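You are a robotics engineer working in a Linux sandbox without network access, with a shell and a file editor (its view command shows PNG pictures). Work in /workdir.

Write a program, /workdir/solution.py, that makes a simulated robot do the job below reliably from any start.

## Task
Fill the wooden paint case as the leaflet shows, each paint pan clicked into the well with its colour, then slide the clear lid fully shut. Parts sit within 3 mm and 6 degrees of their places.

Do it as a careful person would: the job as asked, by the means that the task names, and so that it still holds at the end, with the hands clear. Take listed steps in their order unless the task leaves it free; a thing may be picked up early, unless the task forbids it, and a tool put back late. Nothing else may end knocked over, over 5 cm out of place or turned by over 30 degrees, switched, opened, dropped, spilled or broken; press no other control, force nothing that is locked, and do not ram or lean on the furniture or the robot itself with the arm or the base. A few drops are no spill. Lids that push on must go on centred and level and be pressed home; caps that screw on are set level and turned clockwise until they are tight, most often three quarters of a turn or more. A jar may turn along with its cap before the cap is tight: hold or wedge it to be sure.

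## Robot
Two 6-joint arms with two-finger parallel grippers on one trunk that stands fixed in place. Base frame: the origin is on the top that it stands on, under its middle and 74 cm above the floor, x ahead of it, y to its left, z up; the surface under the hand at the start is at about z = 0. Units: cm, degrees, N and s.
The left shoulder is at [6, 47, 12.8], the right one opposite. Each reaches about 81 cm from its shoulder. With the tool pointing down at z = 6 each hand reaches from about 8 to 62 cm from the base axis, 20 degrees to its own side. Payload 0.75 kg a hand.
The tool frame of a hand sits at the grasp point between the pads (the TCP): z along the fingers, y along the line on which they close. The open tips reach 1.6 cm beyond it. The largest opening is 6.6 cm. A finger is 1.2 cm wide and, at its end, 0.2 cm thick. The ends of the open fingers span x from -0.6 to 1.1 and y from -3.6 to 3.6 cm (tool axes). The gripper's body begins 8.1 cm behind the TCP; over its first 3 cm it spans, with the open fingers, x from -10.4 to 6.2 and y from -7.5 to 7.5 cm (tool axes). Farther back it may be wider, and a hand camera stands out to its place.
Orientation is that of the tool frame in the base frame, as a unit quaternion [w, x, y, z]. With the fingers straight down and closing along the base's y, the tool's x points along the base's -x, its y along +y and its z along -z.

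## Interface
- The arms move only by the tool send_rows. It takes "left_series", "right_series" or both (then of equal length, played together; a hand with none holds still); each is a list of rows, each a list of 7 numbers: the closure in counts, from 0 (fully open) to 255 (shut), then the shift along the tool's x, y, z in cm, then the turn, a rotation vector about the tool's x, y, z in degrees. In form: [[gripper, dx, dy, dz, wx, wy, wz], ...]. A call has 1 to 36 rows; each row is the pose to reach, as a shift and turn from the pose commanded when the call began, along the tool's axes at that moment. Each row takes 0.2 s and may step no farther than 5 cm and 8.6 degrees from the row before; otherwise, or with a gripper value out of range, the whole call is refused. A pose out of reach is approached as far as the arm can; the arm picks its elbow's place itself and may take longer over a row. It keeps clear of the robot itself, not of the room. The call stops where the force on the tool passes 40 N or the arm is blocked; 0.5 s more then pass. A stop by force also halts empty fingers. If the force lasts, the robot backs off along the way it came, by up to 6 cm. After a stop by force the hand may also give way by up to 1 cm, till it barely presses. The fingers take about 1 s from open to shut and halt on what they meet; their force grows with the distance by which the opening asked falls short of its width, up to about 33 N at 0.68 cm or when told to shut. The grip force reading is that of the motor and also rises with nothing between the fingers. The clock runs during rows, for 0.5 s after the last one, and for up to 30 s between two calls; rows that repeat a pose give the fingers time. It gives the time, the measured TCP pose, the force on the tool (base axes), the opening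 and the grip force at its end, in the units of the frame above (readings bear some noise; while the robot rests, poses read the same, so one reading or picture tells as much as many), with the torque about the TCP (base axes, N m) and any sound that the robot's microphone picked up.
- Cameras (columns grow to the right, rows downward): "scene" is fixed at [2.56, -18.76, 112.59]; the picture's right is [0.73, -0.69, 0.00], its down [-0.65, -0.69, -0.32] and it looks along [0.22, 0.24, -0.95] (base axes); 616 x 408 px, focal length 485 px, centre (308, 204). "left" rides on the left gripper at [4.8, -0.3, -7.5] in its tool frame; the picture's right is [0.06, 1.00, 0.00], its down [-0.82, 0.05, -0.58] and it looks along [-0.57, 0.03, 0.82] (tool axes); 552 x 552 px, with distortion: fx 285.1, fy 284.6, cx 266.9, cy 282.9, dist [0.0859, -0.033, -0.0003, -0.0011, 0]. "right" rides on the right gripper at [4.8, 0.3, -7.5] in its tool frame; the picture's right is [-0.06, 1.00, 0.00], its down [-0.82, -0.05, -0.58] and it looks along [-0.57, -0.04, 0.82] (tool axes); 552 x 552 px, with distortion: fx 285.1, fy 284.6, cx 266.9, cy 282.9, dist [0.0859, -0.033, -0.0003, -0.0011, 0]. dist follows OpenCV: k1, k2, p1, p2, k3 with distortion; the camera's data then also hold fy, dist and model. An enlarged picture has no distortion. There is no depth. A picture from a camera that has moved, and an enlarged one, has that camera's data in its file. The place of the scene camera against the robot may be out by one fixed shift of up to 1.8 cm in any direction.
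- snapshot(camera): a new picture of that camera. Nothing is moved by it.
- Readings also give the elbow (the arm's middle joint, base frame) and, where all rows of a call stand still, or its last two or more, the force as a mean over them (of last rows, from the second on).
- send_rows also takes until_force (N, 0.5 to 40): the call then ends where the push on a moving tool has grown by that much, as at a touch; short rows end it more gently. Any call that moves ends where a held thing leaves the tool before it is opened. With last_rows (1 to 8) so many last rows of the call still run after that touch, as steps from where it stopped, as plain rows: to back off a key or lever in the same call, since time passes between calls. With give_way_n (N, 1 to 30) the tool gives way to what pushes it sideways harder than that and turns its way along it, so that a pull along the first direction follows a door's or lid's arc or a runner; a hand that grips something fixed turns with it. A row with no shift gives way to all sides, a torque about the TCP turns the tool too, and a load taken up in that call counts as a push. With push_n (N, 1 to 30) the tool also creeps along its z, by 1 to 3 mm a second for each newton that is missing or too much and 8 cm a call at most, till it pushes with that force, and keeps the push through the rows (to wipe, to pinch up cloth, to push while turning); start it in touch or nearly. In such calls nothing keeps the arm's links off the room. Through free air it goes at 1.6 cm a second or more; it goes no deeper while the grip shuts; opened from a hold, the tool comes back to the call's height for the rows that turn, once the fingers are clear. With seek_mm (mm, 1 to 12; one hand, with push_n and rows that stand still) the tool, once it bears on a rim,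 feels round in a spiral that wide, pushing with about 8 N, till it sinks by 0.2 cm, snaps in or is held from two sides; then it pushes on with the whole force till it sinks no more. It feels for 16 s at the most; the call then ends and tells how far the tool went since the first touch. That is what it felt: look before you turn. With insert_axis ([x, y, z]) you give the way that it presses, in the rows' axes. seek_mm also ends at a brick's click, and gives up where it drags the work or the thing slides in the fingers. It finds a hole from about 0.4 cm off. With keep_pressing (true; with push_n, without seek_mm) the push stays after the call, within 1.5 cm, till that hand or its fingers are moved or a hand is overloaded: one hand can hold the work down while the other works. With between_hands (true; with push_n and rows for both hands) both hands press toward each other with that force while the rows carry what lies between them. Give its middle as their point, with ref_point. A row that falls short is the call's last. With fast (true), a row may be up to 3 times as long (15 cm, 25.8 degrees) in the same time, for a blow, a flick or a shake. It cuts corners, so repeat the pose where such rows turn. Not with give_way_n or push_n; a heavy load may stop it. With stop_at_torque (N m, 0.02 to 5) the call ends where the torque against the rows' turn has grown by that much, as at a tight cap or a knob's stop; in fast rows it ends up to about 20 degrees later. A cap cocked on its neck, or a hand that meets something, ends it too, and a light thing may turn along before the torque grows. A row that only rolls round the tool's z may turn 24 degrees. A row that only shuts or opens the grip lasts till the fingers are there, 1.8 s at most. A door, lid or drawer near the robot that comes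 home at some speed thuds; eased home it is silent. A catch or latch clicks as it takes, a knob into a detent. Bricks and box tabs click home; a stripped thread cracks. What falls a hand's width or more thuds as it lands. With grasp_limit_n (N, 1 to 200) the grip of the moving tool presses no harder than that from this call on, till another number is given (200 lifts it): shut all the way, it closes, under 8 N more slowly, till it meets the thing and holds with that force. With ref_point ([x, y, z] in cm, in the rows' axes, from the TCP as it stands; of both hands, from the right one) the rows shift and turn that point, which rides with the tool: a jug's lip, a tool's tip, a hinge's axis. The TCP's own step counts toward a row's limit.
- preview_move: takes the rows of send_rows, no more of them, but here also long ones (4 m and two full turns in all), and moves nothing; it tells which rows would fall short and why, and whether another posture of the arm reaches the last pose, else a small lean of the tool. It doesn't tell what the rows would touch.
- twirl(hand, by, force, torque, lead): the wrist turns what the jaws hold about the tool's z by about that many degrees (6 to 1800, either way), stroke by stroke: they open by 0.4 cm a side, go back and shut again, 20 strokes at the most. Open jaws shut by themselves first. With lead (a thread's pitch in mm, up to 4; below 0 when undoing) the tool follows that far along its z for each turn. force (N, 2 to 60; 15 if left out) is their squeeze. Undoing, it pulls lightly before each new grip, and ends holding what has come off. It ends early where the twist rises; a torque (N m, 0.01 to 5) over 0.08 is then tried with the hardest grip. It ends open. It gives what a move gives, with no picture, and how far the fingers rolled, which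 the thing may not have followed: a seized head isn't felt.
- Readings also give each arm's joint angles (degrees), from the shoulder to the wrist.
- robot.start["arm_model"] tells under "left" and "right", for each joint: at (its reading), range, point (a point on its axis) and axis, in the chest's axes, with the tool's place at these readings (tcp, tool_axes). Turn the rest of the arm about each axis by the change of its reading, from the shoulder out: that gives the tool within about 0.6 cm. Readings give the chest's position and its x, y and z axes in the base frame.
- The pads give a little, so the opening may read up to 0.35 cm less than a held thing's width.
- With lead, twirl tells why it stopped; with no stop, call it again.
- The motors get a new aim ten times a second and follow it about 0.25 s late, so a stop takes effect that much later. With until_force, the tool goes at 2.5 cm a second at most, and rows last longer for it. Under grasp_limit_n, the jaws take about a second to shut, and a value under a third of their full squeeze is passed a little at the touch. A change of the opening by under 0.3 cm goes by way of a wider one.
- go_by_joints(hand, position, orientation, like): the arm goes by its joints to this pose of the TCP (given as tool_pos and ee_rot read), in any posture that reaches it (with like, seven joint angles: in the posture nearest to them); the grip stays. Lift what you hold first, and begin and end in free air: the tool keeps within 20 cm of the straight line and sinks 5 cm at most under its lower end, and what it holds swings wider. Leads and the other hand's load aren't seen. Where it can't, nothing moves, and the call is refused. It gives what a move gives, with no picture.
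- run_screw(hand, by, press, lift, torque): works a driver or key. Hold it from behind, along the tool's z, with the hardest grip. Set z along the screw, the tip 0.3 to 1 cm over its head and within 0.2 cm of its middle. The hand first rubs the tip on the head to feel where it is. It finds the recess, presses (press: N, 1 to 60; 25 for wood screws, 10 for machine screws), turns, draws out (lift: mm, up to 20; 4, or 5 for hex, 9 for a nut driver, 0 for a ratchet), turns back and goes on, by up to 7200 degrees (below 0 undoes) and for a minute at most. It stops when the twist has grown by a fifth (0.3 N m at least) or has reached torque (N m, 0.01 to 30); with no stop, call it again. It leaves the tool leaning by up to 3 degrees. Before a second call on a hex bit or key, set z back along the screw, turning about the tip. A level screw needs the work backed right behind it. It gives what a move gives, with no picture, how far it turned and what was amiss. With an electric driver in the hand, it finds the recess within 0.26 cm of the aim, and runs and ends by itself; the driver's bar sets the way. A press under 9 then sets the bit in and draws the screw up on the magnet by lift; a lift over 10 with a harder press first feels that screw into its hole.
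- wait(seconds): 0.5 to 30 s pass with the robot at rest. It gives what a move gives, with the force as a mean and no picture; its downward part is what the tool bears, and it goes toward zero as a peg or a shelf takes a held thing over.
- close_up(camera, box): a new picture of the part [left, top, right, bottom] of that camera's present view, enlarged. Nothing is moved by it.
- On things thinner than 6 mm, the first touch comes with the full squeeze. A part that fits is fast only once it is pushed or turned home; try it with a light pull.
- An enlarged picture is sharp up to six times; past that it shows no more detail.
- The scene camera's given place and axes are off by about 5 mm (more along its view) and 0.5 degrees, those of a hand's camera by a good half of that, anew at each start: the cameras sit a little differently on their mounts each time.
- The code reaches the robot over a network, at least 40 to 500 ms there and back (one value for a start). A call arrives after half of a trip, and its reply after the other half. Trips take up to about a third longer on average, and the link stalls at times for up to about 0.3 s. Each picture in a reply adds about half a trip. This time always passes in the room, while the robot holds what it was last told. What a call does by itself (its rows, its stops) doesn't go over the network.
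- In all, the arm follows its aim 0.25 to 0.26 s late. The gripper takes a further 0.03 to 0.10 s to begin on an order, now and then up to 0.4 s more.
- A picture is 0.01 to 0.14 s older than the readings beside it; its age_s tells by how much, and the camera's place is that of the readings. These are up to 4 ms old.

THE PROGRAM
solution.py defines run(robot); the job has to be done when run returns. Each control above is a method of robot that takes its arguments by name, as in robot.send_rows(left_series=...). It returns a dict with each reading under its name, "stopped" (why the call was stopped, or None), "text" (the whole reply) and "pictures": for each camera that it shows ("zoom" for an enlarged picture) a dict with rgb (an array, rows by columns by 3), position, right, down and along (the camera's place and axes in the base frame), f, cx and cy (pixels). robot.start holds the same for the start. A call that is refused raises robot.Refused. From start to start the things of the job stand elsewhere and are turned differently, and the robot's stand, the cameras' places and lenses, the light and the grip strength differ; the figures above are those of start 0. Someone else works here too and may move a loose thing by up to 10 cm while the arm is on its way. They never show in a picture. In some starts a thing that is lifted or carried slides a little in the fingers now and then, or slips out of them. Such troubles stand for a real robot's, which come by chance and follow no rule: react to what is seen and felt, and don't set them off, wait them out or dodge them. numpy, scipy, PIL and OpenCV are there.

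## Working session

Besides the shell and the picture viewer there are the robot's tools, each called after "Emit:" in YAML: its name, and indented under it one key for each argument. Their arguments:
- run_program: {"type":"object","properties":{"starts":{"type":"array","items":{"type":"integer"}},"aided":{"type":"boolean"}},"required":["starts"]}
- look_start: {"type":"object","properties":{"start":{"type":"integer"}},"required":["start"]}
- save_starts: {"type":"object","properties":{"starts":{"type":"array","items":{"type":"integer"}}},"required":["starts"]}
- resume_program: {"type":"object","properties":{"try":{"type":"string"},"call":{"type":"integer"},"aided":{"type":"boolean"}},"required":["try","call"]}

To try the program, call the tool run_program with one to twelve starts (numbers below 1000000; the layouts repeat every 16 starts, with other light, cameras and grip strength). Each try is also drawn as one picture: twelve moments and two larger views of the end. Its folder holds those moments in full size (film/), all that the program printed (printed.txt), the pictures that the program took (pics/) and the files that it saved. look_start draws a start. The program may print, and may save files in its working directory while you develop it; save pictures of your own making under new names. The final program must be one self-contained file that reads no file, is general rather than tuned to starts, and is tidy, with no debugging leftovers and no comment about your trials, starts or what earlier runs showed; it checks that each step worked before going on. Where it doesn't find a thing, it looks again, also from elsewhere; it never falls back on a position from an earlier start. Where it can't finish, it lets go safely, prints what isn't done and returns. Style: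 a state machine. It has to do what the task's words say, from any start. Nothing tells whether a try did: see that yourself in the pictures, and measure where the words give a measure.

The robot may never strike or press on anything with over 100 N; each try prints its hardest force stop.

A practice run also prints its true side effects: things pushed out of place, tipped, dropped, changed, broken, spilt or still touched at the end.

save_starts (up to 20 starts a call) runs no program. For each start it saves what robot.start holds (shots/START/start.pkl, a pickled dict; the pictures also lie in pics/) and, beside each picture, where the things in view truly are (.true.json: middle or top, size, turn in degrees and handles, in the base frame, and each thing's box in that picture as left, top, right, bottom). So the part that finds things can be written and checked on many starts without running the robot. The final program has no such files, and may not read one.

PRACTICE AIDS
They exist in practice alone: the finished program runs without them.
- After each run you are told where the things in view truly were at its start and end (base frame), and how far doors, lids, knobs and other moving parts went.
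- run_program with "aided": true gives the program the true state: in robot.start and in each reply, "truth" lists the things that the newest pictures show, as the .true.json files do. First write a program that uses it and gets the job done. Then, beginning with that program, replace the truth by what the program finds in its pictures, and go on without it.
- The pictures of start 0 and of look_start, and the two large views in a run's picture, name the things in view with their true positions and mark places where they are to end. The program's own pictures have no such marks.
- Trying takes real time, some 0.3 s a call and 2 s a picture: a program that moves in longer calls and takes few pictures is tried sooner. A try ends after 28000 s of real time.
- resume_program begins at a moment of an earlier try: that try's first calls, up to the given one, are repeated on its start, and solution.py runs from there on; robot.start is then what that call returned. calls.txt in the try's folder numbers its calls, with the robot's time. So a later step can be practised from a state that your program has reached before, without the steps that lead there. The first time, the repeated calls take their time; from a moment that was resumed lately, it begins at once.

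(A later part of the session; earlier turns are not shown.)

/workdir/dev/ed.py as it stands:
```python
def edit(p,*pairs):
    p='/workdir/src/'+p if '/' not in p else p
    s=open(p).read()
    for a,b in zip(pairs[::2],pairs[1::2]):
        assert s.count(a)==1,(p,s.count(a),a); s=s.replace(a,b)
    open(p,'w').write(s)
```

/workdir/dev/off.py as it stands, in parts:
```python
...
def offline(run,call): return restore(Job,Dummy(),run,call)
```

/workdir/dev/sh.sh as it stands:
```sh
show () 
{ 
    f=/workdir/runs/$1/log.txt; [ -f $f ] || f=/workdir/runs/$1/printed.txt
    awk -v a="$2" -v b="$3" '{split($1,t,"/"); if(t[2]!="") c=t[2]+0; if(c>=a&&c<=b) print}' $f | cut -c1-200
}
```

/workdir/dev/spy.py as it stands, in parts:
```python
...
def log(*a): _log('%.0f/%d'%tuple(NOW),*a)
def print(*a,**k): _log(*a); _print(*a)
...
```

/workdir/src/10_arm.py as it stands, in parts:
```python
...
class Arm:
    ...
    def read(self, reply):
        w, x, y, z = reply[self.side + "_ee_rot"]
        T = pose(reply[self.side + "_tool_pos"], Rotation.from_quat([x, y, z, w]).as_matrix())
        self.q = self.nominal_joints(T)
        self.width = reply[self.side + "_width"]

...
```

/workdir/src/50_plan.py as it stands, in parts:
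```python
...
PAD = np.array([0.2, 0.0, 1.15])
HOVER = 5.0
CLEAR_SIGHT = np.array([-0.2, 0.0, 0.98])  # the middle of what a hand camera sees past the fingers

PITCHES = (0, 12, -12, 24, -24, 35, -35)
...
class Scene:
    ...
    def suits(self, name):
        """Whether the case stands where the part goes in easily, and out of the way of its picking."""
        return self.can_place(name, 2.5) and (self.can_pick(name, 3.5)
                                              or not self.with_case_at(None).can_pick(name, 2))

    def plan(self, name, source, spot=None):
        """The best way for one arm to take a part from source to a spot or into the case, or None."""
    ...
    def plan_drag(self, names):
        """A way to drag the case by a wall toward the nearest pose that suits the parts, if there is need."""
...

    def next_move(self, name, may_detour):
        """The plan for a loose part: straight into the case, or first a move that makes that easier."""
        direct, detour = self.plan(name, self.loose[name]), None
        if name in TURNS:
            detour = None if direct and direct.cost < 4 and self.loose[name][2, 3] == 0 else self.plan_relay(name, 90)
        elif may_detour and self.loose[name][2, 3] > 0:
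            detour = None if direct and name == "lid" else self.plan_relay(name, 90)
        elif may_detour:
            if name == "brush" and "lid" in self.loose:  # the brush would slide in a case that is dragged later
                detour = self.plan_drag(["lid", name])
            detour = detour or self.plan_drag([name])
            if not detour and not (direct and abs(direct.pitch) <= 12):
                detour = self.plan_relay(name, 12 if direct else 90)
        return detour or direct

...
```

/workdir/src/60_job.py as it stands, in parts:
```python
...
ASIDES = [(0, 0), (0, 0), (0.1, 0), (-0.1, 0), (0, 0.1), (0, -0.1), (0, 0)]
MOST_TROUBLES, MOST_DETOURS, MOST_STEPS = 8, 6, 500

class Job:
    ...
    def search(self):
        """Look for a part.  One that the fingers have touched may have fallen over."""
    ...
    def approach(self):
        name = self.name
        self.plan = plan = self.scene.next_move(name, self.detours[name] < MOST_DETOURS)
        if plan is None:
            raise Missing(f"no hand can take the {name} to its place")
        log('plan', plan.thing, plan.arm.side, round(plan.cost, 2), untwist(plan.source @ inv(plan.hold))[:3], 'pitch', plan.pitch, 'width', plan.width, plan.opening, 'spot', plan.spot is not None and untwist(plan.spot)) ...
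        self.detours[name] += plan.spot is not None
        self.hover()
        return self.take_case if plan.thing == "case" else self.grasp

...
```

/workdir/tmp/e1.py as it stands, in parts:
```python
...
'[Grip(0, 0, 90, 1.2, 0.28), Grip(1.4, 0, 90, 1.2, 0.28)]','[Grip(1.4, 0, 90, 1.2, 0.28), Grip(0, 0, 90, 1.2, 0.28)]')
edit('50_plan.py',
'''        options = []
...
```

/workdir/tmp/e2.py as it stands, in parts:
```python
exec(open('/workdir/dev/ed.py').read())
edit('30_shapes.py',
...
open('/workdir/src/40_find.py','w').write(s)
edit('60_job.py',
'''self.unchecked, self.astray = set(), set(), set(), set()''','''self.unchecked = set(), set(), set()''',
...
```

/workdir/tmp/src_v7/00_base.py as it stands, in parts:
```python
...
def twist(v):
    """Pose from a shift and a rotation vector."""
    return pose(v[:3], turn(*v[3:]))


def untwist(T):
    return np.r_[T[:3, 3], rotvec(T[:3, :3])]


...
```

Emit:
run_program:
  starts: [17,49,65,33]
  aided: true

```text
start 17: the program ran to its end; ended at 737 s after 496 calls; force stops 0; side effects: none; picture: runs/036_start17/film.png
truly, at the start (base frame, cm): wooden paint case middle [36.3, -0.8, 2.2], turned -5.0 degrees; mixing palette middle [11.4, -22.6, 0.8], turned 45.0 degrees; paint brush middle [17.8, 6.7, 0.6], turned -95.0 degrees; eraser middle [18.8, -9.4, 0.8], turned 165.0 degrees; clear sliding lid middle [34.9, -31.1, 1.1], turned -137.0 degrees; yellow paint pan middle [34.1, 19.9, 0.8], turned 162.0 degrees; orange paint pan middle [31.5, 26.3, 0.8], turned -87.0 degrees; red paint pan middle [25.4, 14.4, 0.8], turned -68.0 degrees; purple paint pan middle [42.0, 37.2, 0.8], turned -133.0 degrees; blue paint pan middle [11.1, 0.8, 0.8], turned -8.0 degrees; green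 paint pan middle [16.2, 17.7, 0.8], turned -113.0 degrees; leaflet middle [60.8, 2.5, 13.3], turned -92.0 degrees
truly, at the end (base frame, cm): wooden paint case middle [32.3, 0.1, 2.2], turned -64.0 degrees; mixing palette middle [37.4, -5.9, 2.5], turned 116.0 degrees; paint brush middle [26.7, 0.5, 2.5], turned -64.0 degrees; eraser middle [31.3, -8.8, 2.5], turned 116.0 degrees; clear sliding lid middle [32.6, -0.2, 4.5], turned -64.0 degrees; yellow paint pan middle [33.1, 8.6, 2.5], turned 45.0 degrees; orange paint pan middle [35.3, 4.1, 2.5], turned 166.0 degrees; red paint pan middle [37.4, -0.4, 2.5], turned -149.0 degrees; purple paint pan middle [28.6, 6.4, 2.5], turned 159.0 degrees; blue paint pan middle [30.8, 1.9, 2.5], turned 17.0 degrees; green paint pan middle [32.9, -2.6, 2.5], turned -163.0 degrees; taped stock carton middle [63.5, -45.0, 6.5], turned -88.0 degrees
Trouble: the eraser does not sit in its place.
Trouble: the brush does not sit in its place.
The case is filled and its lid is shut.

start 49: the program ran to its end; ended at 844 s after 504 calls; force stops 0; side effects: none; picture: runs/036_start49/film.png
truly, at the start (base frame, cm): wooden paint case middle [36.3, -0.8, 2.2], turned -5.0 degrees; mixing palette middle [11.4, -22.6, 0.8], turned 45.0 degrees; paint brush middle [17.8, 6.7, 0.6], turned -95.0 degrees; eraser middle [18.8, -9.4, 0.8], turned 165.0 degrees; clear sliding lid middle [34.9, -31.1, 1.1], turned -137.0 degrees; yellow paint pan middle [34.1, 19.9, 0.8], turned 162.0 degrees; orange paint pan middle [31.5, 26.3, 0.8], turned -87.0 degrees; red paint pan middle [25.4, 14.4, 0.8], turned -68.0 degrees; purple paint pan middle [42.0, 37.2, 0.8], turned -133.0 degrees; blue paint pan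 middle [11.1, 0.8, 0.8], turned -8.0 degrees; green paint pan middle [16.2, 17.7, 0.8], turned -113.0 degrees; leaflet middle [60.8, 2.5, 13.3], turned -92.0 degrees
truly, at the end (base frame, cm): wooden paint case middle [25.7, -8.4, 2.2], turned -56.0 degrees; mixing palette middle [31.8, -13.7, 2.5], turned 124.0 degrees; paint brush middle [20.1, -8.9, 2.5], turned -56.0 degrees; eraser middle [26.0, -17.4, 2.5], turned 124.0 degrees; clear sliding lid middle [26.1, -8.7, 4.5], turned -56.0 degrees; yellow paint pan middle [25.3, 0.1, 2.5], turned 61.0 degrees; orange paint pan middle [28.1, -4.0, 2.5], turned 175.0 degrees; red paint pan middle [30.9, -8.1, 2.5], turned -141.0 degrees; purple paint pan middle [21.1, -2.7, 2.5], turned 164.0 degrees; blue paint pan middle [23.9, -6.8, 2.5], turned 17.0 degrees; green paint pan middle [26.8, -10.9, 2.5], turned -141.0 degrees; taped stock carton middle [63.5, -45.0, 6.5], turned -88.0 degrees
Trouble: the brush does not sit in its place.
The case is filled and its lid is shut.

start 65: the program ran to its end; ended at 774 s after 497 calls; force stops 0; side effects: none; picture: runs/036_start65/film.png
truly, at the start (base frame, cm): wooden paint case middle [36.3, -0.8, 2.2], turned -5.0 degrees; mixing palette middle [11.4, -22.6, 0.8], turned 45.0 degrees; paint brush middle [17.8, 6.7, 0.6], turned -95.0 degrees; eraser middle [18.8, -9.4, 0.8], turned 165.0 degrees; clear sliding lid middle [34.9, -31.1, 1.1], turned -137.0 degrees; yellow paint pan middle [34.1, 19.9, 0.8], turned 162.0 degrees; orange paint pan middle [31.5, 26.3, 0.8], turned -87.0 degrees; red paint pan middle [25.4, 14.4, 0.8], turned -68.0 degrees; purple paint pan middle [42.0, 37.2, 0.8], turned -133.0 degrees; blue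 paint pan middle [11.1, 0.8, 0.8], turned -8.0 degrees; green paint pan middle [16.2, 17.7, 0.8], turned -113.0 degrees; leaflet middle [60.8, 2.5, 13.3], turned -92.0 degrees
truly, at the end (base frame, cm): wooden paint case middle [28.4, -4.6, 2.2], turned -58.0 degrees; mixing palette middle [34.1, -10.0, 2.5], turned 122.0 degrees; paint brush middle [22.7, -4.9, 2.5], turned -58.0 degrees; eraser middle [28.3, -13.5, 2.5], turned 122.0 degrees; clear sliding lid middle [28.7, -5.0, 4.5], turned -58.0 degrees; yellow paint pan middle [28.2, 3.9, 2.5], turned 105.0 degrees; orange paint pan middle [30.9, -0.3, 2.5], turned 146.0 degrees; red paint pan middle [33.5, -4.6, 2.5], turned 1.0 degrees; purple paint pan middle [24.0, 1.2, 2.5], turned 166.0 degrees; blue paint pan middle [26.6, -3.0, 2.5], turned 16.0 degrees; green paint pan middle [29.3, -7.2, 2.5], turned -156.0 degrees; taped stock carton middle [63.5, -45.0, 6.5], turned -88.0 degrees
Trouble: the brush does not sit in its place.
Trouble: the brush is no longer where it was seen.
The case is filled and its lid is shut.

start 33: the program ran to its end; ended at 812 s after 566 calls; force stops 0; side effects: none; picture: runs/036_start33/film.png
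truly, at the start (base frame, cm): wooden paint case middle [36.3, -0.8, 2.2], turned -5.0 degrees; mixing palette middle [11.4, -22.6, 0.8], turned 45.0 degrees; paint brush middle [17.8, 6.7, 0.6], turned -95.0 degrees; eraser middle [18.8, -9.4, 0.8], turned 165.0 degrees; clear sliding lid middle [34.9, -31.1, 1.1], turned -137.0 degrees; yellow paint pan middle [34.1, 19.9, 0.8], turned 162.0 degrees; orange paint pan middle [31.5, 26.3, 0.8], turned -87.0 degrees; red paint pan middle [25.4, 14.4, 0.8], turned -68.0 degrees; purple paint pan middle [42.0, 37.2, 0.8], turned -133.0 degrees; blue paint pan middle [11.1, 0.8, 0.8], turned -8.0 degrees; green paint pan middle [16.2, 17.7, 0.8], turned -113.0 degrees; leaflet middle [60.8, 2.5, 13.3], turned -92.0 degrees
truly, at the end (base frame, cm): wooden paint case middle [28.2, -4.9, 2.2], turned -59.0 degrees; mixing palette middle [33.9, -10.4, 2.5], turned -59.0 degrees; paint brush middle [22.6, -5.1, 2.5], turned -59.0 degrees; eraser middle [28.0, -13.9, 2.5], turned 121.0 degrees; clear sliding lid middle [28.5, -5.3, 4.5], turned -59.0 degrees; yellow paint pan middle [28.1, 3.6, 2.5], turned 151.0 degrees; orange paint pan middle [30.7, -0.7, 2.5], turned 176.0 degrees; red paint pan middle [33.4, -4.9, 2.5], turned -144.0 degrees; purple paint pan middle [23.9, 1.0, 2.5], turned 150.0 degrees; blue paint pan middle [26.5, -3.3, 2.5], turned -82.0 degrees; green paint pan middle [29.1, -7.5, 2.5], turned -144.0 degrees; taped stock carton middle [63.5, -45.0, 6.5], turned -88.0 degrees
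Trouble: the blue is no longer where it was seen.
Trouble: the palette does not sit in its place.
Trouble: the brush does not sit in its place.
The case is filled and its lid is shut.
```

```bash
cd /workdir && cat >> dev/sh.sh <<'E'
ctx(){ f=/workdir/runs/$1/log.txt; n=$(grep -n "$2" $f | head -1 | cut -d: -f1); sed -n "$((n-$3)),$((n+$4))p" $f | grep -v "STATE\| line \| lower \| case (a" | cut -c1-170; echo ----; }
E
source dev/sh.sh; ctx 036_start17 "eraser does not" 22 12;  ctx 036_start33 "palette does not" 22 12; ctx 036_start65 "brush does not" 10 40; for s in 17 49 65 33; do grep -h "plan case\|plan brush\|truth brush" runs/036_start$s/log.txt | cut -c1-150; echo; done
```

```text
426/292 held [ 0.01 -0.02  0.05  0.38  1.12 -0.09] 1.0 46 1
427/294 held [-0.    0.   -0.01 -0.08  0.38  0.05] 1.0 46 1
436/303 left 0 0.14778617363542956 [-0.02  0.09  0.15 -0.55  0.49 -0.06]
440/307    truth eraser [-0.07  0.04  2.7 ] yaw 0.0 tilt 7 [1.7, 3.7] case [35.7, -3.0, 2.2] 2.0 0
440/308 seated eraser [ 0.18  0.08  0.01 -0.   -0.01  0.18] 0.85 50
440/308    aside 0.19 above 0.41
Trouble: the eraser does not sit in its place.
444/311 plan eraser right 4.51 [43.85 -7.31  4.2 ] pitch 12 width 2.0 3.0 spot [20. -8.  0.  0.  0. 90.]
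447/313 part [-0.19 -0.05  0.34 -1.85 -3.92 -0.32] 1.0 60
454/319 grasped [-0.02 -0.   -0.04 -0.17  0.28 -0.22] 1.89
----
373/266 held [ 0.   -0.   -0.   -0.09  0.35 -0.08] 1.0 92 1
382/277 left 0 0.12201989649923028 [ 0.02  0.02  0.12 -0.82  0.11  0.32]
387/281    truth palette [0.05 0.18 2.7 ] yaw 0.0 tilt 7 [1.7, 3.7] case [36.3, -0.8, 2.2] -5.0 0
387/282 seated palette [ 0.01  0.1   0.03  0.04 -0.03 -0.02] 0.8 160
387/282    aside 0.1 above 0.43
Trouble: the palette does not sit in its place.
390/285 plan palette left 2.64 [44.16  0.92  4.18] pitch 24 width 0.3 2.3 spot [32. 16.  0.  0.  0.  0.]
403/289 part [ 0.08 -0.1   0.16  0.14 -7.22  0.17] 1.0 178
408/294 grasped [-0.16 -0.03 -0.09  0.25  0.45  0.01] 0.18
412/297 held [  0.06  -0.    -0.17  -0.73 -12.78  -0.33] 0.82 65 1
----
540/350    aside 0.09 above 0.01
540/350 seated eraser [ 0.05  0.08 -0.   -0.    0.01 -0.45] 0.98 39
540/350    aside 0.1 above -0.01
540/350 seated brush [ 0.69 -0.14 -0.    0.    0.02  0.3 ] 0.9 75
540/350 seated blue [-0.    0.02 -0.    0.    0.    0.  ] 1.0 48
540/350 seated orange [ 0.    0.   -0.01  0.01  0.02  0.  ] 1.0 48
540/350 seated green [-0.01  0.01 -0.    0.02  0.03  0.  ] 1.0 48
540/350 seated red [-0.01 -0.   -0.    0.01  0.03  0.  ] 0.85 41
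540/350 seated purple [ 0.01  0.03  0.    0.   -0.   -0.  ] 1.0 48
540/350 seated yellow [ 0.01  0.02 -0.    0.   -0.    0.  ] 1.0 16
Trouble: the brush does not sit in its place.
543/352 plan brush right 4.36 [28.26 -8.2   3.78] pitch 0 width 1.2 2.2 spot [16.  4.  0.  0.  0. 90.]
553/355 part [ 0.12  0.09 -0.3  -1.15 -1.77 -0.07] 0.92 122
562/362 grasped [ 0.15  0.14  0.17 -0.14  0.05 -0.06] 1.1
569/365 held [ 0.03  0.   -0.06 -0.08 -0.2  -0.29] 0.88 66 1
576/370    truth brush [-15.44   6.87   0.6 ] yaw 108.0 tilt 108 [-0.2, 1.4] case [31.3, -4.3, 2.2] -19.0 0
576/370 plan case right 0.36 [ 29.1  -11.72   4.3 ] pitch 0 width 1.0 2.4 spot [ 31.68  -4.04   0.     0.     0.   -63.52]
587/377 grasped [ 0.06 -0.02 -0.1  -0.15  0.2   0.04] 0.99
598/380    truth lid [ 24.41 -14.85   1.1 ] yaw -88.0 tilt 0 [0.0, 2.1] case [29.8, -2.6, 2.2] -49.0 0
607/387 seated palette [-0.08  0.   -0.   -0.05 -0.01  0.11] 0.98 163
607/387    aside 0.09 above -0.01
607/387 seated blue [ 0.01 -0.03 -0.   -0.02 -0.01  0.  ] 1.0 48
607/387 seated orange [ 0.01 -0.04 -0.   -0.02 -0.01  0.  ] 1.0 48
607/387 seated yellow [ 0.03 -0.04 -0.   -0.02 -0.01  0.  ] 1.0 48
607/387 seated green [-0.01 -0.02 -0.   -0.03 -0.    0.  ] 1.0 48
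607/387 seated red [ 0.   -0.03 -0.   -0.03 -0.    0.  ] 1.0 48
607/387 seated purple [ 0.02 -0.02 -0.   -0.02 -0.03  0.  ] 1.0 48
----
389/267 plan case right 0.07 [25.84  2.46  4.3 ] pitch 0 width 1.0 2.4 spot [36.63 -4.52  0.    0.    0.   -4.63]
498/352 plan brush right 0.46 [18.13  5.79  1.88] pitch 0 width 1.2 3.2 spot False
529/371    truth brush [-0.17  0.    2.5 ] yaw -1.0 tilt 0 [2.0, 3.1] case [35.7, -3.0, 2.2] 2.0 0
535/374 plan case left 0.28 [24.91 -1.43  4.3 ] pitch 0 width 1.0 2.4 spot [ 31.96  -2.78   0.     0.     0.   -43.19]
576/395 plan brush right 3.43 [29.86 -4.91  3.78] pitch 0 width 1.2 3.2 spot [ 16.  -4.   0.  -0.  -0. -90.]
613/417    truth brush [-10.85  -6.46   0.6 ] yaw -59.0 tilt 0 [0.0, 1.2] case [33.2, -1.7, 2.2] -32.0 0
613/417 plan case right 0.3 [29.27 -8.3   4.3 ] pitch 0 width 1.0 2.4 spot [ 33.55  -1.42   0.     0.     0.   -76.93]
643/434 plan brush left 0.05 [15.94 -5.59  1.88] pitch 0 width 1.2 3.2 spot False
674/454    truth brush [-0.01  0.04  2.5 ] yaw 0.0 tilt 0 [2.0, 3.1] case [32.3, 0.1, 2.2] -64.0 0

436/268 plan case right 0.07 [25.87  2.54  4.3 ] pitch 0 width 1.0 2.4 spot [36.64 -4.52  0.    0.    0.   -5.06]
497/308 plan brush right 0.64 [18.    5.81  1.88] pitch 0 width 1.2 3.2 spot False
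543/337    truth brush [0.11 0.05 2.5 ] yaw 0.0 tilt 0 [2.0, 3.1] case [35.6, -2.9, 2.2] 1.0 0
548/340 plan case left 0.2 [36.17  5.38  4.3 ] pitch 0 width 1.0 2.4 spot [ 27.92  -2.73   0.     0.     0.   -43.92]
595/360 plan brush right 5.56 [26.26 -7.13  3.78] pitch 0 width 1.2 2.2 spot [ 16.   8.   0.  -0.  -0. -90.]
635/382    truth brush [-15.51   8.02   0.6 ] yaw -61.0 tilt 0 [0.0, 1.2] case [30.2, -3.9, 2.2] -29.0 0
635/382 plan case right 0.17 [21.86  3.38  4.3 ] pitch 0 width 1.0 2.4 spot [ 26.54  -7.71   0.     0.     0.   -58.42]
666/398 plan case right 0.17 [21.9   3.14  4.3 ] pitch 0 width 1.0 2.4 spot [ 24.14 -10.16   0.     0.     0.   -60.34]
694/414 plan case right 0.17 [19.86  0.64  4.3 ] pitch 0 width 1.0 2.4 spot [ 25.86  -8.81   0.     0.     0.   -61.79]
720/430 plan brush right 0.55 [16.02  6.64  1.88] pitch 0 width 1.2 3.2 spot False
753/455    truth brush [ 0.08 -0.02  2.5 ] yaw 0.0 tilt 0 [2.0, 3.1] case [25.7, -8.4, 2.2] -56.0 0

409/269 plan case right 0.07 [25.82  2.56  4.3 ] pitch 0 width 1.0 2.4 spot [36.6  -4.49  0.    0.    0.   -4.95]
462/309 plan brush right 0.47 [18.    5.73  1.88] pitch 0 width 1.2 3.2 spot False
497/329    truth brush [ 0.13 -0.01  2.5 ] yaw 0.0 tilt 0 [2.0, 3.1] case [35.6, -2.8, 2.2] 2.0 0
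503/332 plan case left 0.21 [35.95  5.43  4.3 ] pitch 0 width 1.0 2.4 spot [ 27.92  -2.68   0.     0.     0.   -42.39]
543/352 plan brush right 4.36 [28.26 -8.2   3.78] pitch 0 width 1.2 2.2 spot [16.  4.  0.  0.  0. 90.]
576/370    truth brush [-15.44   6.87   0.6 ] yaw 108.0 tilt 108 [-0.2, 1.4] case [31.3, -4.3, 2.2] -19.0 0
576/370 plan case right 0.36 [ 29.1  -11.72   4.3 ] pitch 0 width 1.0 2.4 spot [ 31.68  -4.04   0.     0.     0.   -63.52]
607/387 plan case right 0.23 [24.02 -7.71  4.3 ] pitch 0 width 1.0 2.4 spot [ 30.12  -6.38   0.     0.     0.   -63.85]
636/404 plan case right 0.22 [ 22.73 -10.11   4.3 ] pitch 0 width 1.0 2.4 spot [ 29.03  -5.02   0.     0.     0.   -66.06]
662/420 plan brush right 2.69 [16.1   5.4   1.88] pitch 0 width 1.2 3.2 spot False
675/428    truth brush [-11.44  -2.6    0.6 ] yaw 144.0 tilt 108 [-0.2, 1.4] case [28.4, -4.6, 2.2] -58.0 0
675/428 plan brush right 3.54 [14.87  5.51  1.9 ] pitch -12 width 1.2 3.2 spot False
711/456    truth brush [ 0.03 -0.09  2.5 ] yaw 0.0 tilt 108 [1.8, 3.3] case [28.4, -4.6, 2.2] -58.0 0

476/348 plan case right 0.07 [25.81  2.36  4.3 ] pitch 0 width 1.0 2.4 spot [36.61 -4.59  0.    0.    0.   -4.47]
532/389 plan brush right 0.52 [18.19  5.82  1.88] pitch 0 width 1.2 3.2 spot False
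566/411    truth brush [0.04 0.04 2.5 ] yaw -1.0 tilt 0 [2.0, 3.1] case [35.6, -3.0, 2.2] 3.0 0
572/414 plan case left 0.21 [35.97  5.38  4.3 ] pitch 0 width 1.0 2.4 spot [ 27.95  -2.73   0.     0.     0.   -42.3 ]
609/434 plan brush right 4.54 [28.16 -8.4   3.78] pitch 0 width 1.2 2.2 spot [16.  4.  0.  0.  0. 90.]
644/455    truth brush [-14.35   7.84   0.6 ] yaw 108.0 tilt 0 [0.0, 1.2] case [31.2, -4.4, 2.2] -18.0 0
644/455 plan case right 0.36 [ 29.1 -11.9   4.3] pitch 0 width 1.0 2.4 spot [ 31.52  -4.17   0.     0.     0.   -62.41]
672/471 plan case right 0.24 [24.61 -8.52  4.3 ] pitch 0 width 1.0 2.4 spot [ 30.27  -2.73   0.     0.     0.   -74.33]
700/487 plan case right 0.18 [22.28 -5.35  4.3 ] pitch 0 width 1.0 2.4 spot [ 29.46  -5.6    0.     0.     0.   -62.44]
723/503 plan brush right 2.66 [16.1   5.62  1.88] pitch 0 width 1.2 3.2 spot False
753/525    truth brush [ 0.09 -0.    2.5 ] yaw 0.0 tilt 36 [1.7, 3.4] case [28.2, -4.9, 2.2] -59.0 0
```

```bash
cd /workdir && cat > tmp/t22.py <<'E'
import glob,re,numpy as np
np.set_printoptions(suppress=True,precision=2,linewidth=200)
rows=[]
for f in sorted(glob.glob('/workdir/runs/0*/log.txt')):
    run=f.split('/')[-2]
    if int(run[:3])<20: continue
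    name=None; L=[]; plan=None
    for l in open(f):
        w=l.split()
        if len(w)>2 and w[1]=='plan': plan=(w[3],w[w.index('pitch')+1],w[w.index('width')+1])
        if 'STATE' in l:
            if w[2]=='insert': name=w[3]; L=[]; left=None; A=[]
            elif w[2] not in('check',): name=None
        if name not in('palette','eraser'): continue
        if ' line ' in l: L=[]
        if ' lower ' in l: L.append((np.array(re.search(r'\[(.*?)\]',l)[1].split(),float),float(w[-1])))
        if w[1:2]==['left']: A.append((round(float(w[3]),2),len(L)))
        if 'truth '+name in l:
            t=re.search(r'truth \w+ \[(.*?)\] yaw (\S+) tilt (\d+)',l); p=np.array(t[1].split(),float)
            rows.append((name,run,plan,A,[round(x[0][2],2) for x in L][:4],L[0][0][:2],L[-1][1],p,t[3])); name=None
for r in sorted(rows,key=lambda r:(r[0],r[3][-1][0])):
    if r[3][-1][0]>0.085 or r[7][2]>2.55 or len(r[3])>1: print(r[0],r[1],*r[2],r[3],np.array(r[4]),r[5],r[6],r[7],r[8],'BAD' if r[7][2]>2.55 else '')
for n in ('palette','eraser'):
    a=np.array([r[3][-1] for r in rows if r[0]==n and r[7][2]<2.55]); print(n,len(a),np.percentile(a,[5,25,50,75,95],axis=0).T)
E
python3 tmp/t22.py | cut -c1-170
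```

```text
eraser 035_start64 left 0 2.0 [(0.54, 3), (0.26, 3), (0.35, 3), (-0.02, 3)] [ 0.55  0.5  -0.02] [-0.14  0.07] 3.1 [-0.11 -0.07  2.5 ] 0 
eraser 022_start37 right 12 2.0 [(0.4, 4), (0.01, 2)] [0.3  0.01] [ 0.05 -0.  ] 1.2 [0.  0.  2.5] 0 
eraser 029_start50 left 0 2.0 [(0.48, 2), (0.01, 2)] [0.33 0.01] [-0.06  0.01] 0.1 [0.01 0.13 2.5 ] 0 
eraser 022_start32 left 12 2.0 [(0.46, 3), (0.03, 2)] [0.26 0.03] [-0.02  0.07] 0.2 [-0.01 -0.07  2.5 ] 0 
eraser 020_start18 left -12 2.0 [(0.51, 2), (0.04, 2)] [0.54 0.04] [ 0.02 -0.01] 1.2 [0.01 0.13 2.5 ] 0 
eraser 028_start47 right 0 2.0 [(0.4, 3), (0.49, 3), (0.38, 3), (0.05, 3)] [0.4  0.22 0.05] [0.01 0.14] 1.5 [0.19 0.03 2.5 ] 0 
eraser 029_start49 right 0 2.0 [(0.28, 12), (0.06, 2)] [0.35 0.06] [0.02 0.01] 0.3 [0.02 0.07 2.5 ] 0 
eraser 028_start49 right 0 2.0 [(0.31, 8), (0.07, 3)] [0.3  0.12 0.07] [0.06 0.04] -1.6 [-0.08  0.07  2.5 ] 0 
eraser 035_start46 right 0 2.0 [(0.38, 3), (0.26, 3), (0.6, 2), (0.5, 3), (0.07, 2)] [0.53 0.07] [-0.01 -0.04] -0.5 [ 0.08 -0.03  2.5 ] 0 
eraser 020_start25 right 0 2.0 [(0.54, 3), (0.09, 6)] [0.47 0.2  0.21 0.13] [0.03 0.03] 5.8 [-0.12 -0.09  2.5 ] 0 
eraser 031_start62 right 0 2.0 [(0.39, 3), (0.09, 2)] [0.17 0.09] [ 0.01 -0.03] -2.3 [-0.09  0.12  2.5 ] 0 
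eraser 031_start68 right 0 2.0 [(0.52, 4), (0.09, 9)] [0.64 0.14 0.13 0.13] [ 0.05 -0.01] 4.2 [-0.1  0.1  2.5] 0 
eraser 020_start20 right 0 2.0 [(0.56, 3), (0.45, 3), (0.32, 3), (0.1, 7)] [0.2  0.18 0.18 0.16] [-0.  0.] 2.2 [0.1 0.1 2.5] 0 
eraser 029_start44 right 0 2.0 [(0.51, 3), (0.1, 1)] [0.1] [-0.06 -0.05] 0.6 [0.  0.  2.5] 0 
eraser 035_start17 right 0 2.0 [(0.4, 3), (0.1, 8)] [0.37 0.11 0.1  0.1 ] [ 0.04 -0.03] 6.0 [0.03 0.03 2.5 ] 0 
eraser 029_start17 right 0 2.0 [(0.26, 4), (0.11, 5)] [0.28 0.14 0.14 0.14] [-0.07 -0.04] 6.1 [0.03 0.03 2.5 ] 0 
eraser 020_start22 right 0 2.0 [(0.12, 5)] [0.38 0.21 0.2  0.19] [-0.04 -0.02] 7.0 [-0.04  0.01  2.5 ] 0 
eraser 035_start62 right 0 2.0 [(0.57, 2), (0.4, 1), (0.26, 4), (0.65, 1), (0.12, 4)] [0.14 0.12 0.12 0.12] [-0.1  -0.09] 6.5 [-0.09  0.12  2.5 ] 0 
eraser 020_start16 left 0 2.0 [(0.14, 5)] [0.15 0.13 0.15 0.14] [-0.08  0.01] 6.8 [-0.11 -0.17  2.5 ] 0 
eraser 036_start17 right 0 2.0 [(0.15, 7)] [0.62 0.4  0.35 0.18] [0.05 0.11] 6.9 [-0.07  0.04  2.7 ] 7 BAD
eraser 035_start68 right 0 2.0 [(0.48, 3), (0.16, 5)] [0.4  0.16 0.16 0.16] [ 0. -0.] 6.4 [0.  0.1 2.5] 0 
palette 028_start49 right -35 0.3 [(0.49, 5), (0.03, 3)] [0.33 0.22 0.03] [ 0.03 -0.04] -0.2 [0.06 0.08 2.5 ] 0 
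palette 028_start46 right 0 0.3 [(0.25, 4), (0.05, 2)] [0.33 0.05] [-0.02 -0.04] 0.6 [0.07 0.06 2.5 ] 0 
palette 022_start36 right -12 0.3 [(0.48, 3), (0.08, 3)] [0.43 0.12 0.08] [0.08 0.01] 2.2 [ 0.  -0.   2.5] 0 
palette 028_start51 right 0 0.3 [(0.09, 6)] [0.36 0.12 0.12 0.12] [-0.03  0.04] 4.0 [-0.06 -0.03  2.5 ] 0 
palette 028_start52 right 0 0.3 [(0.48, 3), (0.09, 2)] [0.39 0.09] [0.   0.02] 4.7 [ 0.  -0.   2.5] 0 
palette 029_start31 right 0 0.3 [(0.09, 2)] [0.35 0.09] [0.02 0.01] 1.7 [-0.03  0.13  2.5 ] 0 
palette 029_start46 right 0 0.3 [(0.09, 3)] [0.35 0.22 0.09] [-0.06  0.01] 1.9 [-0.02 -0.15  2.5 ] 0 
palette 020_start21 right 0 0.3 [(0.1, 8)] [0.16 0.14 0.13 0.12] [ 0.01 -0.02] 4.2 [ 0.01 -0.01  2.5 ] 0 
palette 020_start22 right 0 0.3 [(0.41, 5), (0.1, 3)] [0.3  0.11 0.1 ] [0.03 0.04] 1.1 [-0.01  0.03  2.5 ] 0 
palette 028_start47 right 0 0.3 [(0.1, 2)] [0.32 0.1 ] [-0.02  0.03] 1.4 [ 0.07 -0.06  2.5 ] 0 
palette 029_start49 right -35 0.3 [(0.1, 2)] [0.5 0.1] [-0.07 -0.09] 0.8 [-0.04  0.07  2.5 ] 0 
palette 031_start68 right 0 0.3 [(0.6, 4), (0.1, 8)] [0.44 0.12 0.11 0.11] [0.04 0.09] 4.2 [-0.1 -0.   2.5] 0 
palette 035_start17 right -35 0.3 [(0.11, 12)] [0.34 0.24 0.14 0.14] [-0.07  0.08] 4.6 [0.04 0.28 2.7 ] 3 BAD
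palette 022_start39 right 12 0.3 [(0.12, 5)] [0.64 0.17 0.14 0.13] [-0.07  0.14] 6.4 [ 0.1 -0.   2.5] 0 
palette 036_start33 right -35 0.3 [(0.12, 8)] [0.53 0.3  0.21 0.17] [0.11 0.02] 6.0 [0.05 0.18 2.7 ] 7 BAD
palette 022_start38 right 12 0.3 [(0.14, 12)] [0.38 0.16 0.14 0.15] [-0.02  0.03] 6.4 [-0.01  0.03  2.5 ] 0 
palette 020_start20 right 0 0.3 [(0.15, 4)] [0.55 0.35 0.16 0.15] [0.01 0.14] 6.3 [0.  0.1 2.7] 7 BAD
palette 035_start64 left 0 0.3 [(0.37, 2), (0.17, 3)] [0.41 0.25 0.17] [-0.02 -0.01] 8.9 [-0.03 -0.07  2.5 ] 0 
palette 029_start29 left 12 0.3 [(0.22, 5), (0.66, 3), (0.21, 4)] [0.28 0.27 0.25 0.21] [-0.07  0.06] 7.5 [0.05 0.04 2.5 ] 0 
palette 020_start20 right 12 0.3 [(0.23, 4), (0.48, 3), (0.68, 3), (0.22, 4)] [0.46 0.23 0.22 0.22] [-0.03  0.1 ] 6.1 [0.1 0.1 2.5] 0 
palette 022_start35 right 12 0.3 [(0.24, 3), (0.23, 4), (0.23, 3), (0.46, 3), (0.28, 3), (0.27, 3)] [0.51 0.34 0.27] [0.   0.06] 6.9 [-0.06 -0.03  2.5 ] 0 
palette 48 [[-0.05  0.04  0.06  0.09  0.2 ]
 [ 2.    2.    3.    3.    7.3 ]]
eraser 47 [[-0.06  0.    0.05  0.08  0.12]
 [ 2.    2.    2.    3.    6.7 ]]
```

```bash
cd /workdir && python3 - <<'E'
exec(open('/workdir/dev/ed.py').read())
edit('50_plan.py','''    def next_move(self, name, may_detour):
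        """The plan for a loose part: straight into the case, or first a move that makes that easier."""
        direct, detour = self.plan(name, self.loose[name]), None
''','''    def next_move(self, name, detours):
        """The plan for a loose part: straight into the case, or first a detour that makes that easier."""
        direct, detour, may_detour = self.plan(name, self.loose[name]), None, detours < MOST_DETOURS
''',
'''                detour = self.plan_drag(["lid", name])
''','''                detour = self.plan_drag(["lid", name]) or (self.plan_drag(["lid"]) if detours < 2 else None)
''',
'''HOVER = 5.0
''','''HOVER = 5.0
MOST_DETOURS = 8
''')
edit('60_job.py','MOST_TROUBLES, MOST_DETOURS, MOST_STEPS = 8, 6, 500','MOST_TROUBLES, MOST_STEPS = 8, 500',
'self.scene.next_move(name, self.detours[name] < MOST_DETOURS)','self.scene.next_move(name, self.detours[name])')
E
cat > tmp/t23.py <<'E'
exec(open('/workdir/dev/off.py').read())
for run,call in (('036_start65',309),('036_start17',352)):
    job,st=offline(run,call); sc=job.scene
    for k in range(6):
        t=time.time(); p=sc.next_move('brush',k)
        print(run,k,p.thing,p.arm.side,round(p.cost,2),p.spot is not None and untwist(p.spot)[[0,1,5]],'case',untwist(sc.case)[[0,1,5]],round(time.time()-t,1),'lid suits',sc.suits('lid'))
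        if p.thing!='case': break
        a,b=untwist(sc.case),untwist(p.spot); sc.case=twist(a+(b-a)*0.6)
E
python3 tmp/t23.py
```

```text
036_start65 0 brush right 0.47 False case [36.03 -2.53  2.55] 3.5 lid suits False
036_start17 0 brush right 0.46 False case [36.04 -2.74  1.73] 3.3 lid suits False
```

```bash
cd /workdir && python3 - <<'E'
exec(open('/workdir/dev/ed.py').read())
edit('50_plan.py','''    def next_move(self, name, detours):
        """The plan for a loose part: straight into the case, or first a detour that makes that easier."""
        direct, detour, may_detour = self.plan(name, self.loose[name]), None, detours < MOST_DETOURS
''','''    def next_move(self, name, may_detour):
        """The plan for a loose part: straight into the case, or first a move that makes that easier."""
        direct, detour = self.plan(name, self.loose[name]), None
''',
'''                detour = self.plan_drag(["lid", name]) or (self.plan_drag(["lid"]) if detours < 2 else None)
''','''                detour = self.plan_drag(["lid", name])
''',
'''HOVER = 5.0
MOST_DETOURS = 8
''','''HOVER = 5.0
''')
edit('60_job.py','MOST_TROUBLES, MOST_STEPS = 8, 500','MOST_TROUBLES, MOST_DETOURS, MOST_STEPS = 10, 8, 500',
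'self.scene.next_move(name, self.detours[name])','self.scene.next_move(name, self.detours[name] < MOST_DETOURS)')
E
dev/build.sh && grep -n "log(\|[^a-z]tr(\|checkpoint(\|truth" solution.py; awk 'length>120' solution.py | wc -l; python3 -m pyflakes solution.py 2>&1 | head; cp -r src tmp/src_v8; cp solution.py tmp/final_v3.py
```

```text
724:        shade = np.log(self.sample(pixels) + 0.03) @ tint.astype(np.float32)
0
python3.13: No module named pyflakes
```

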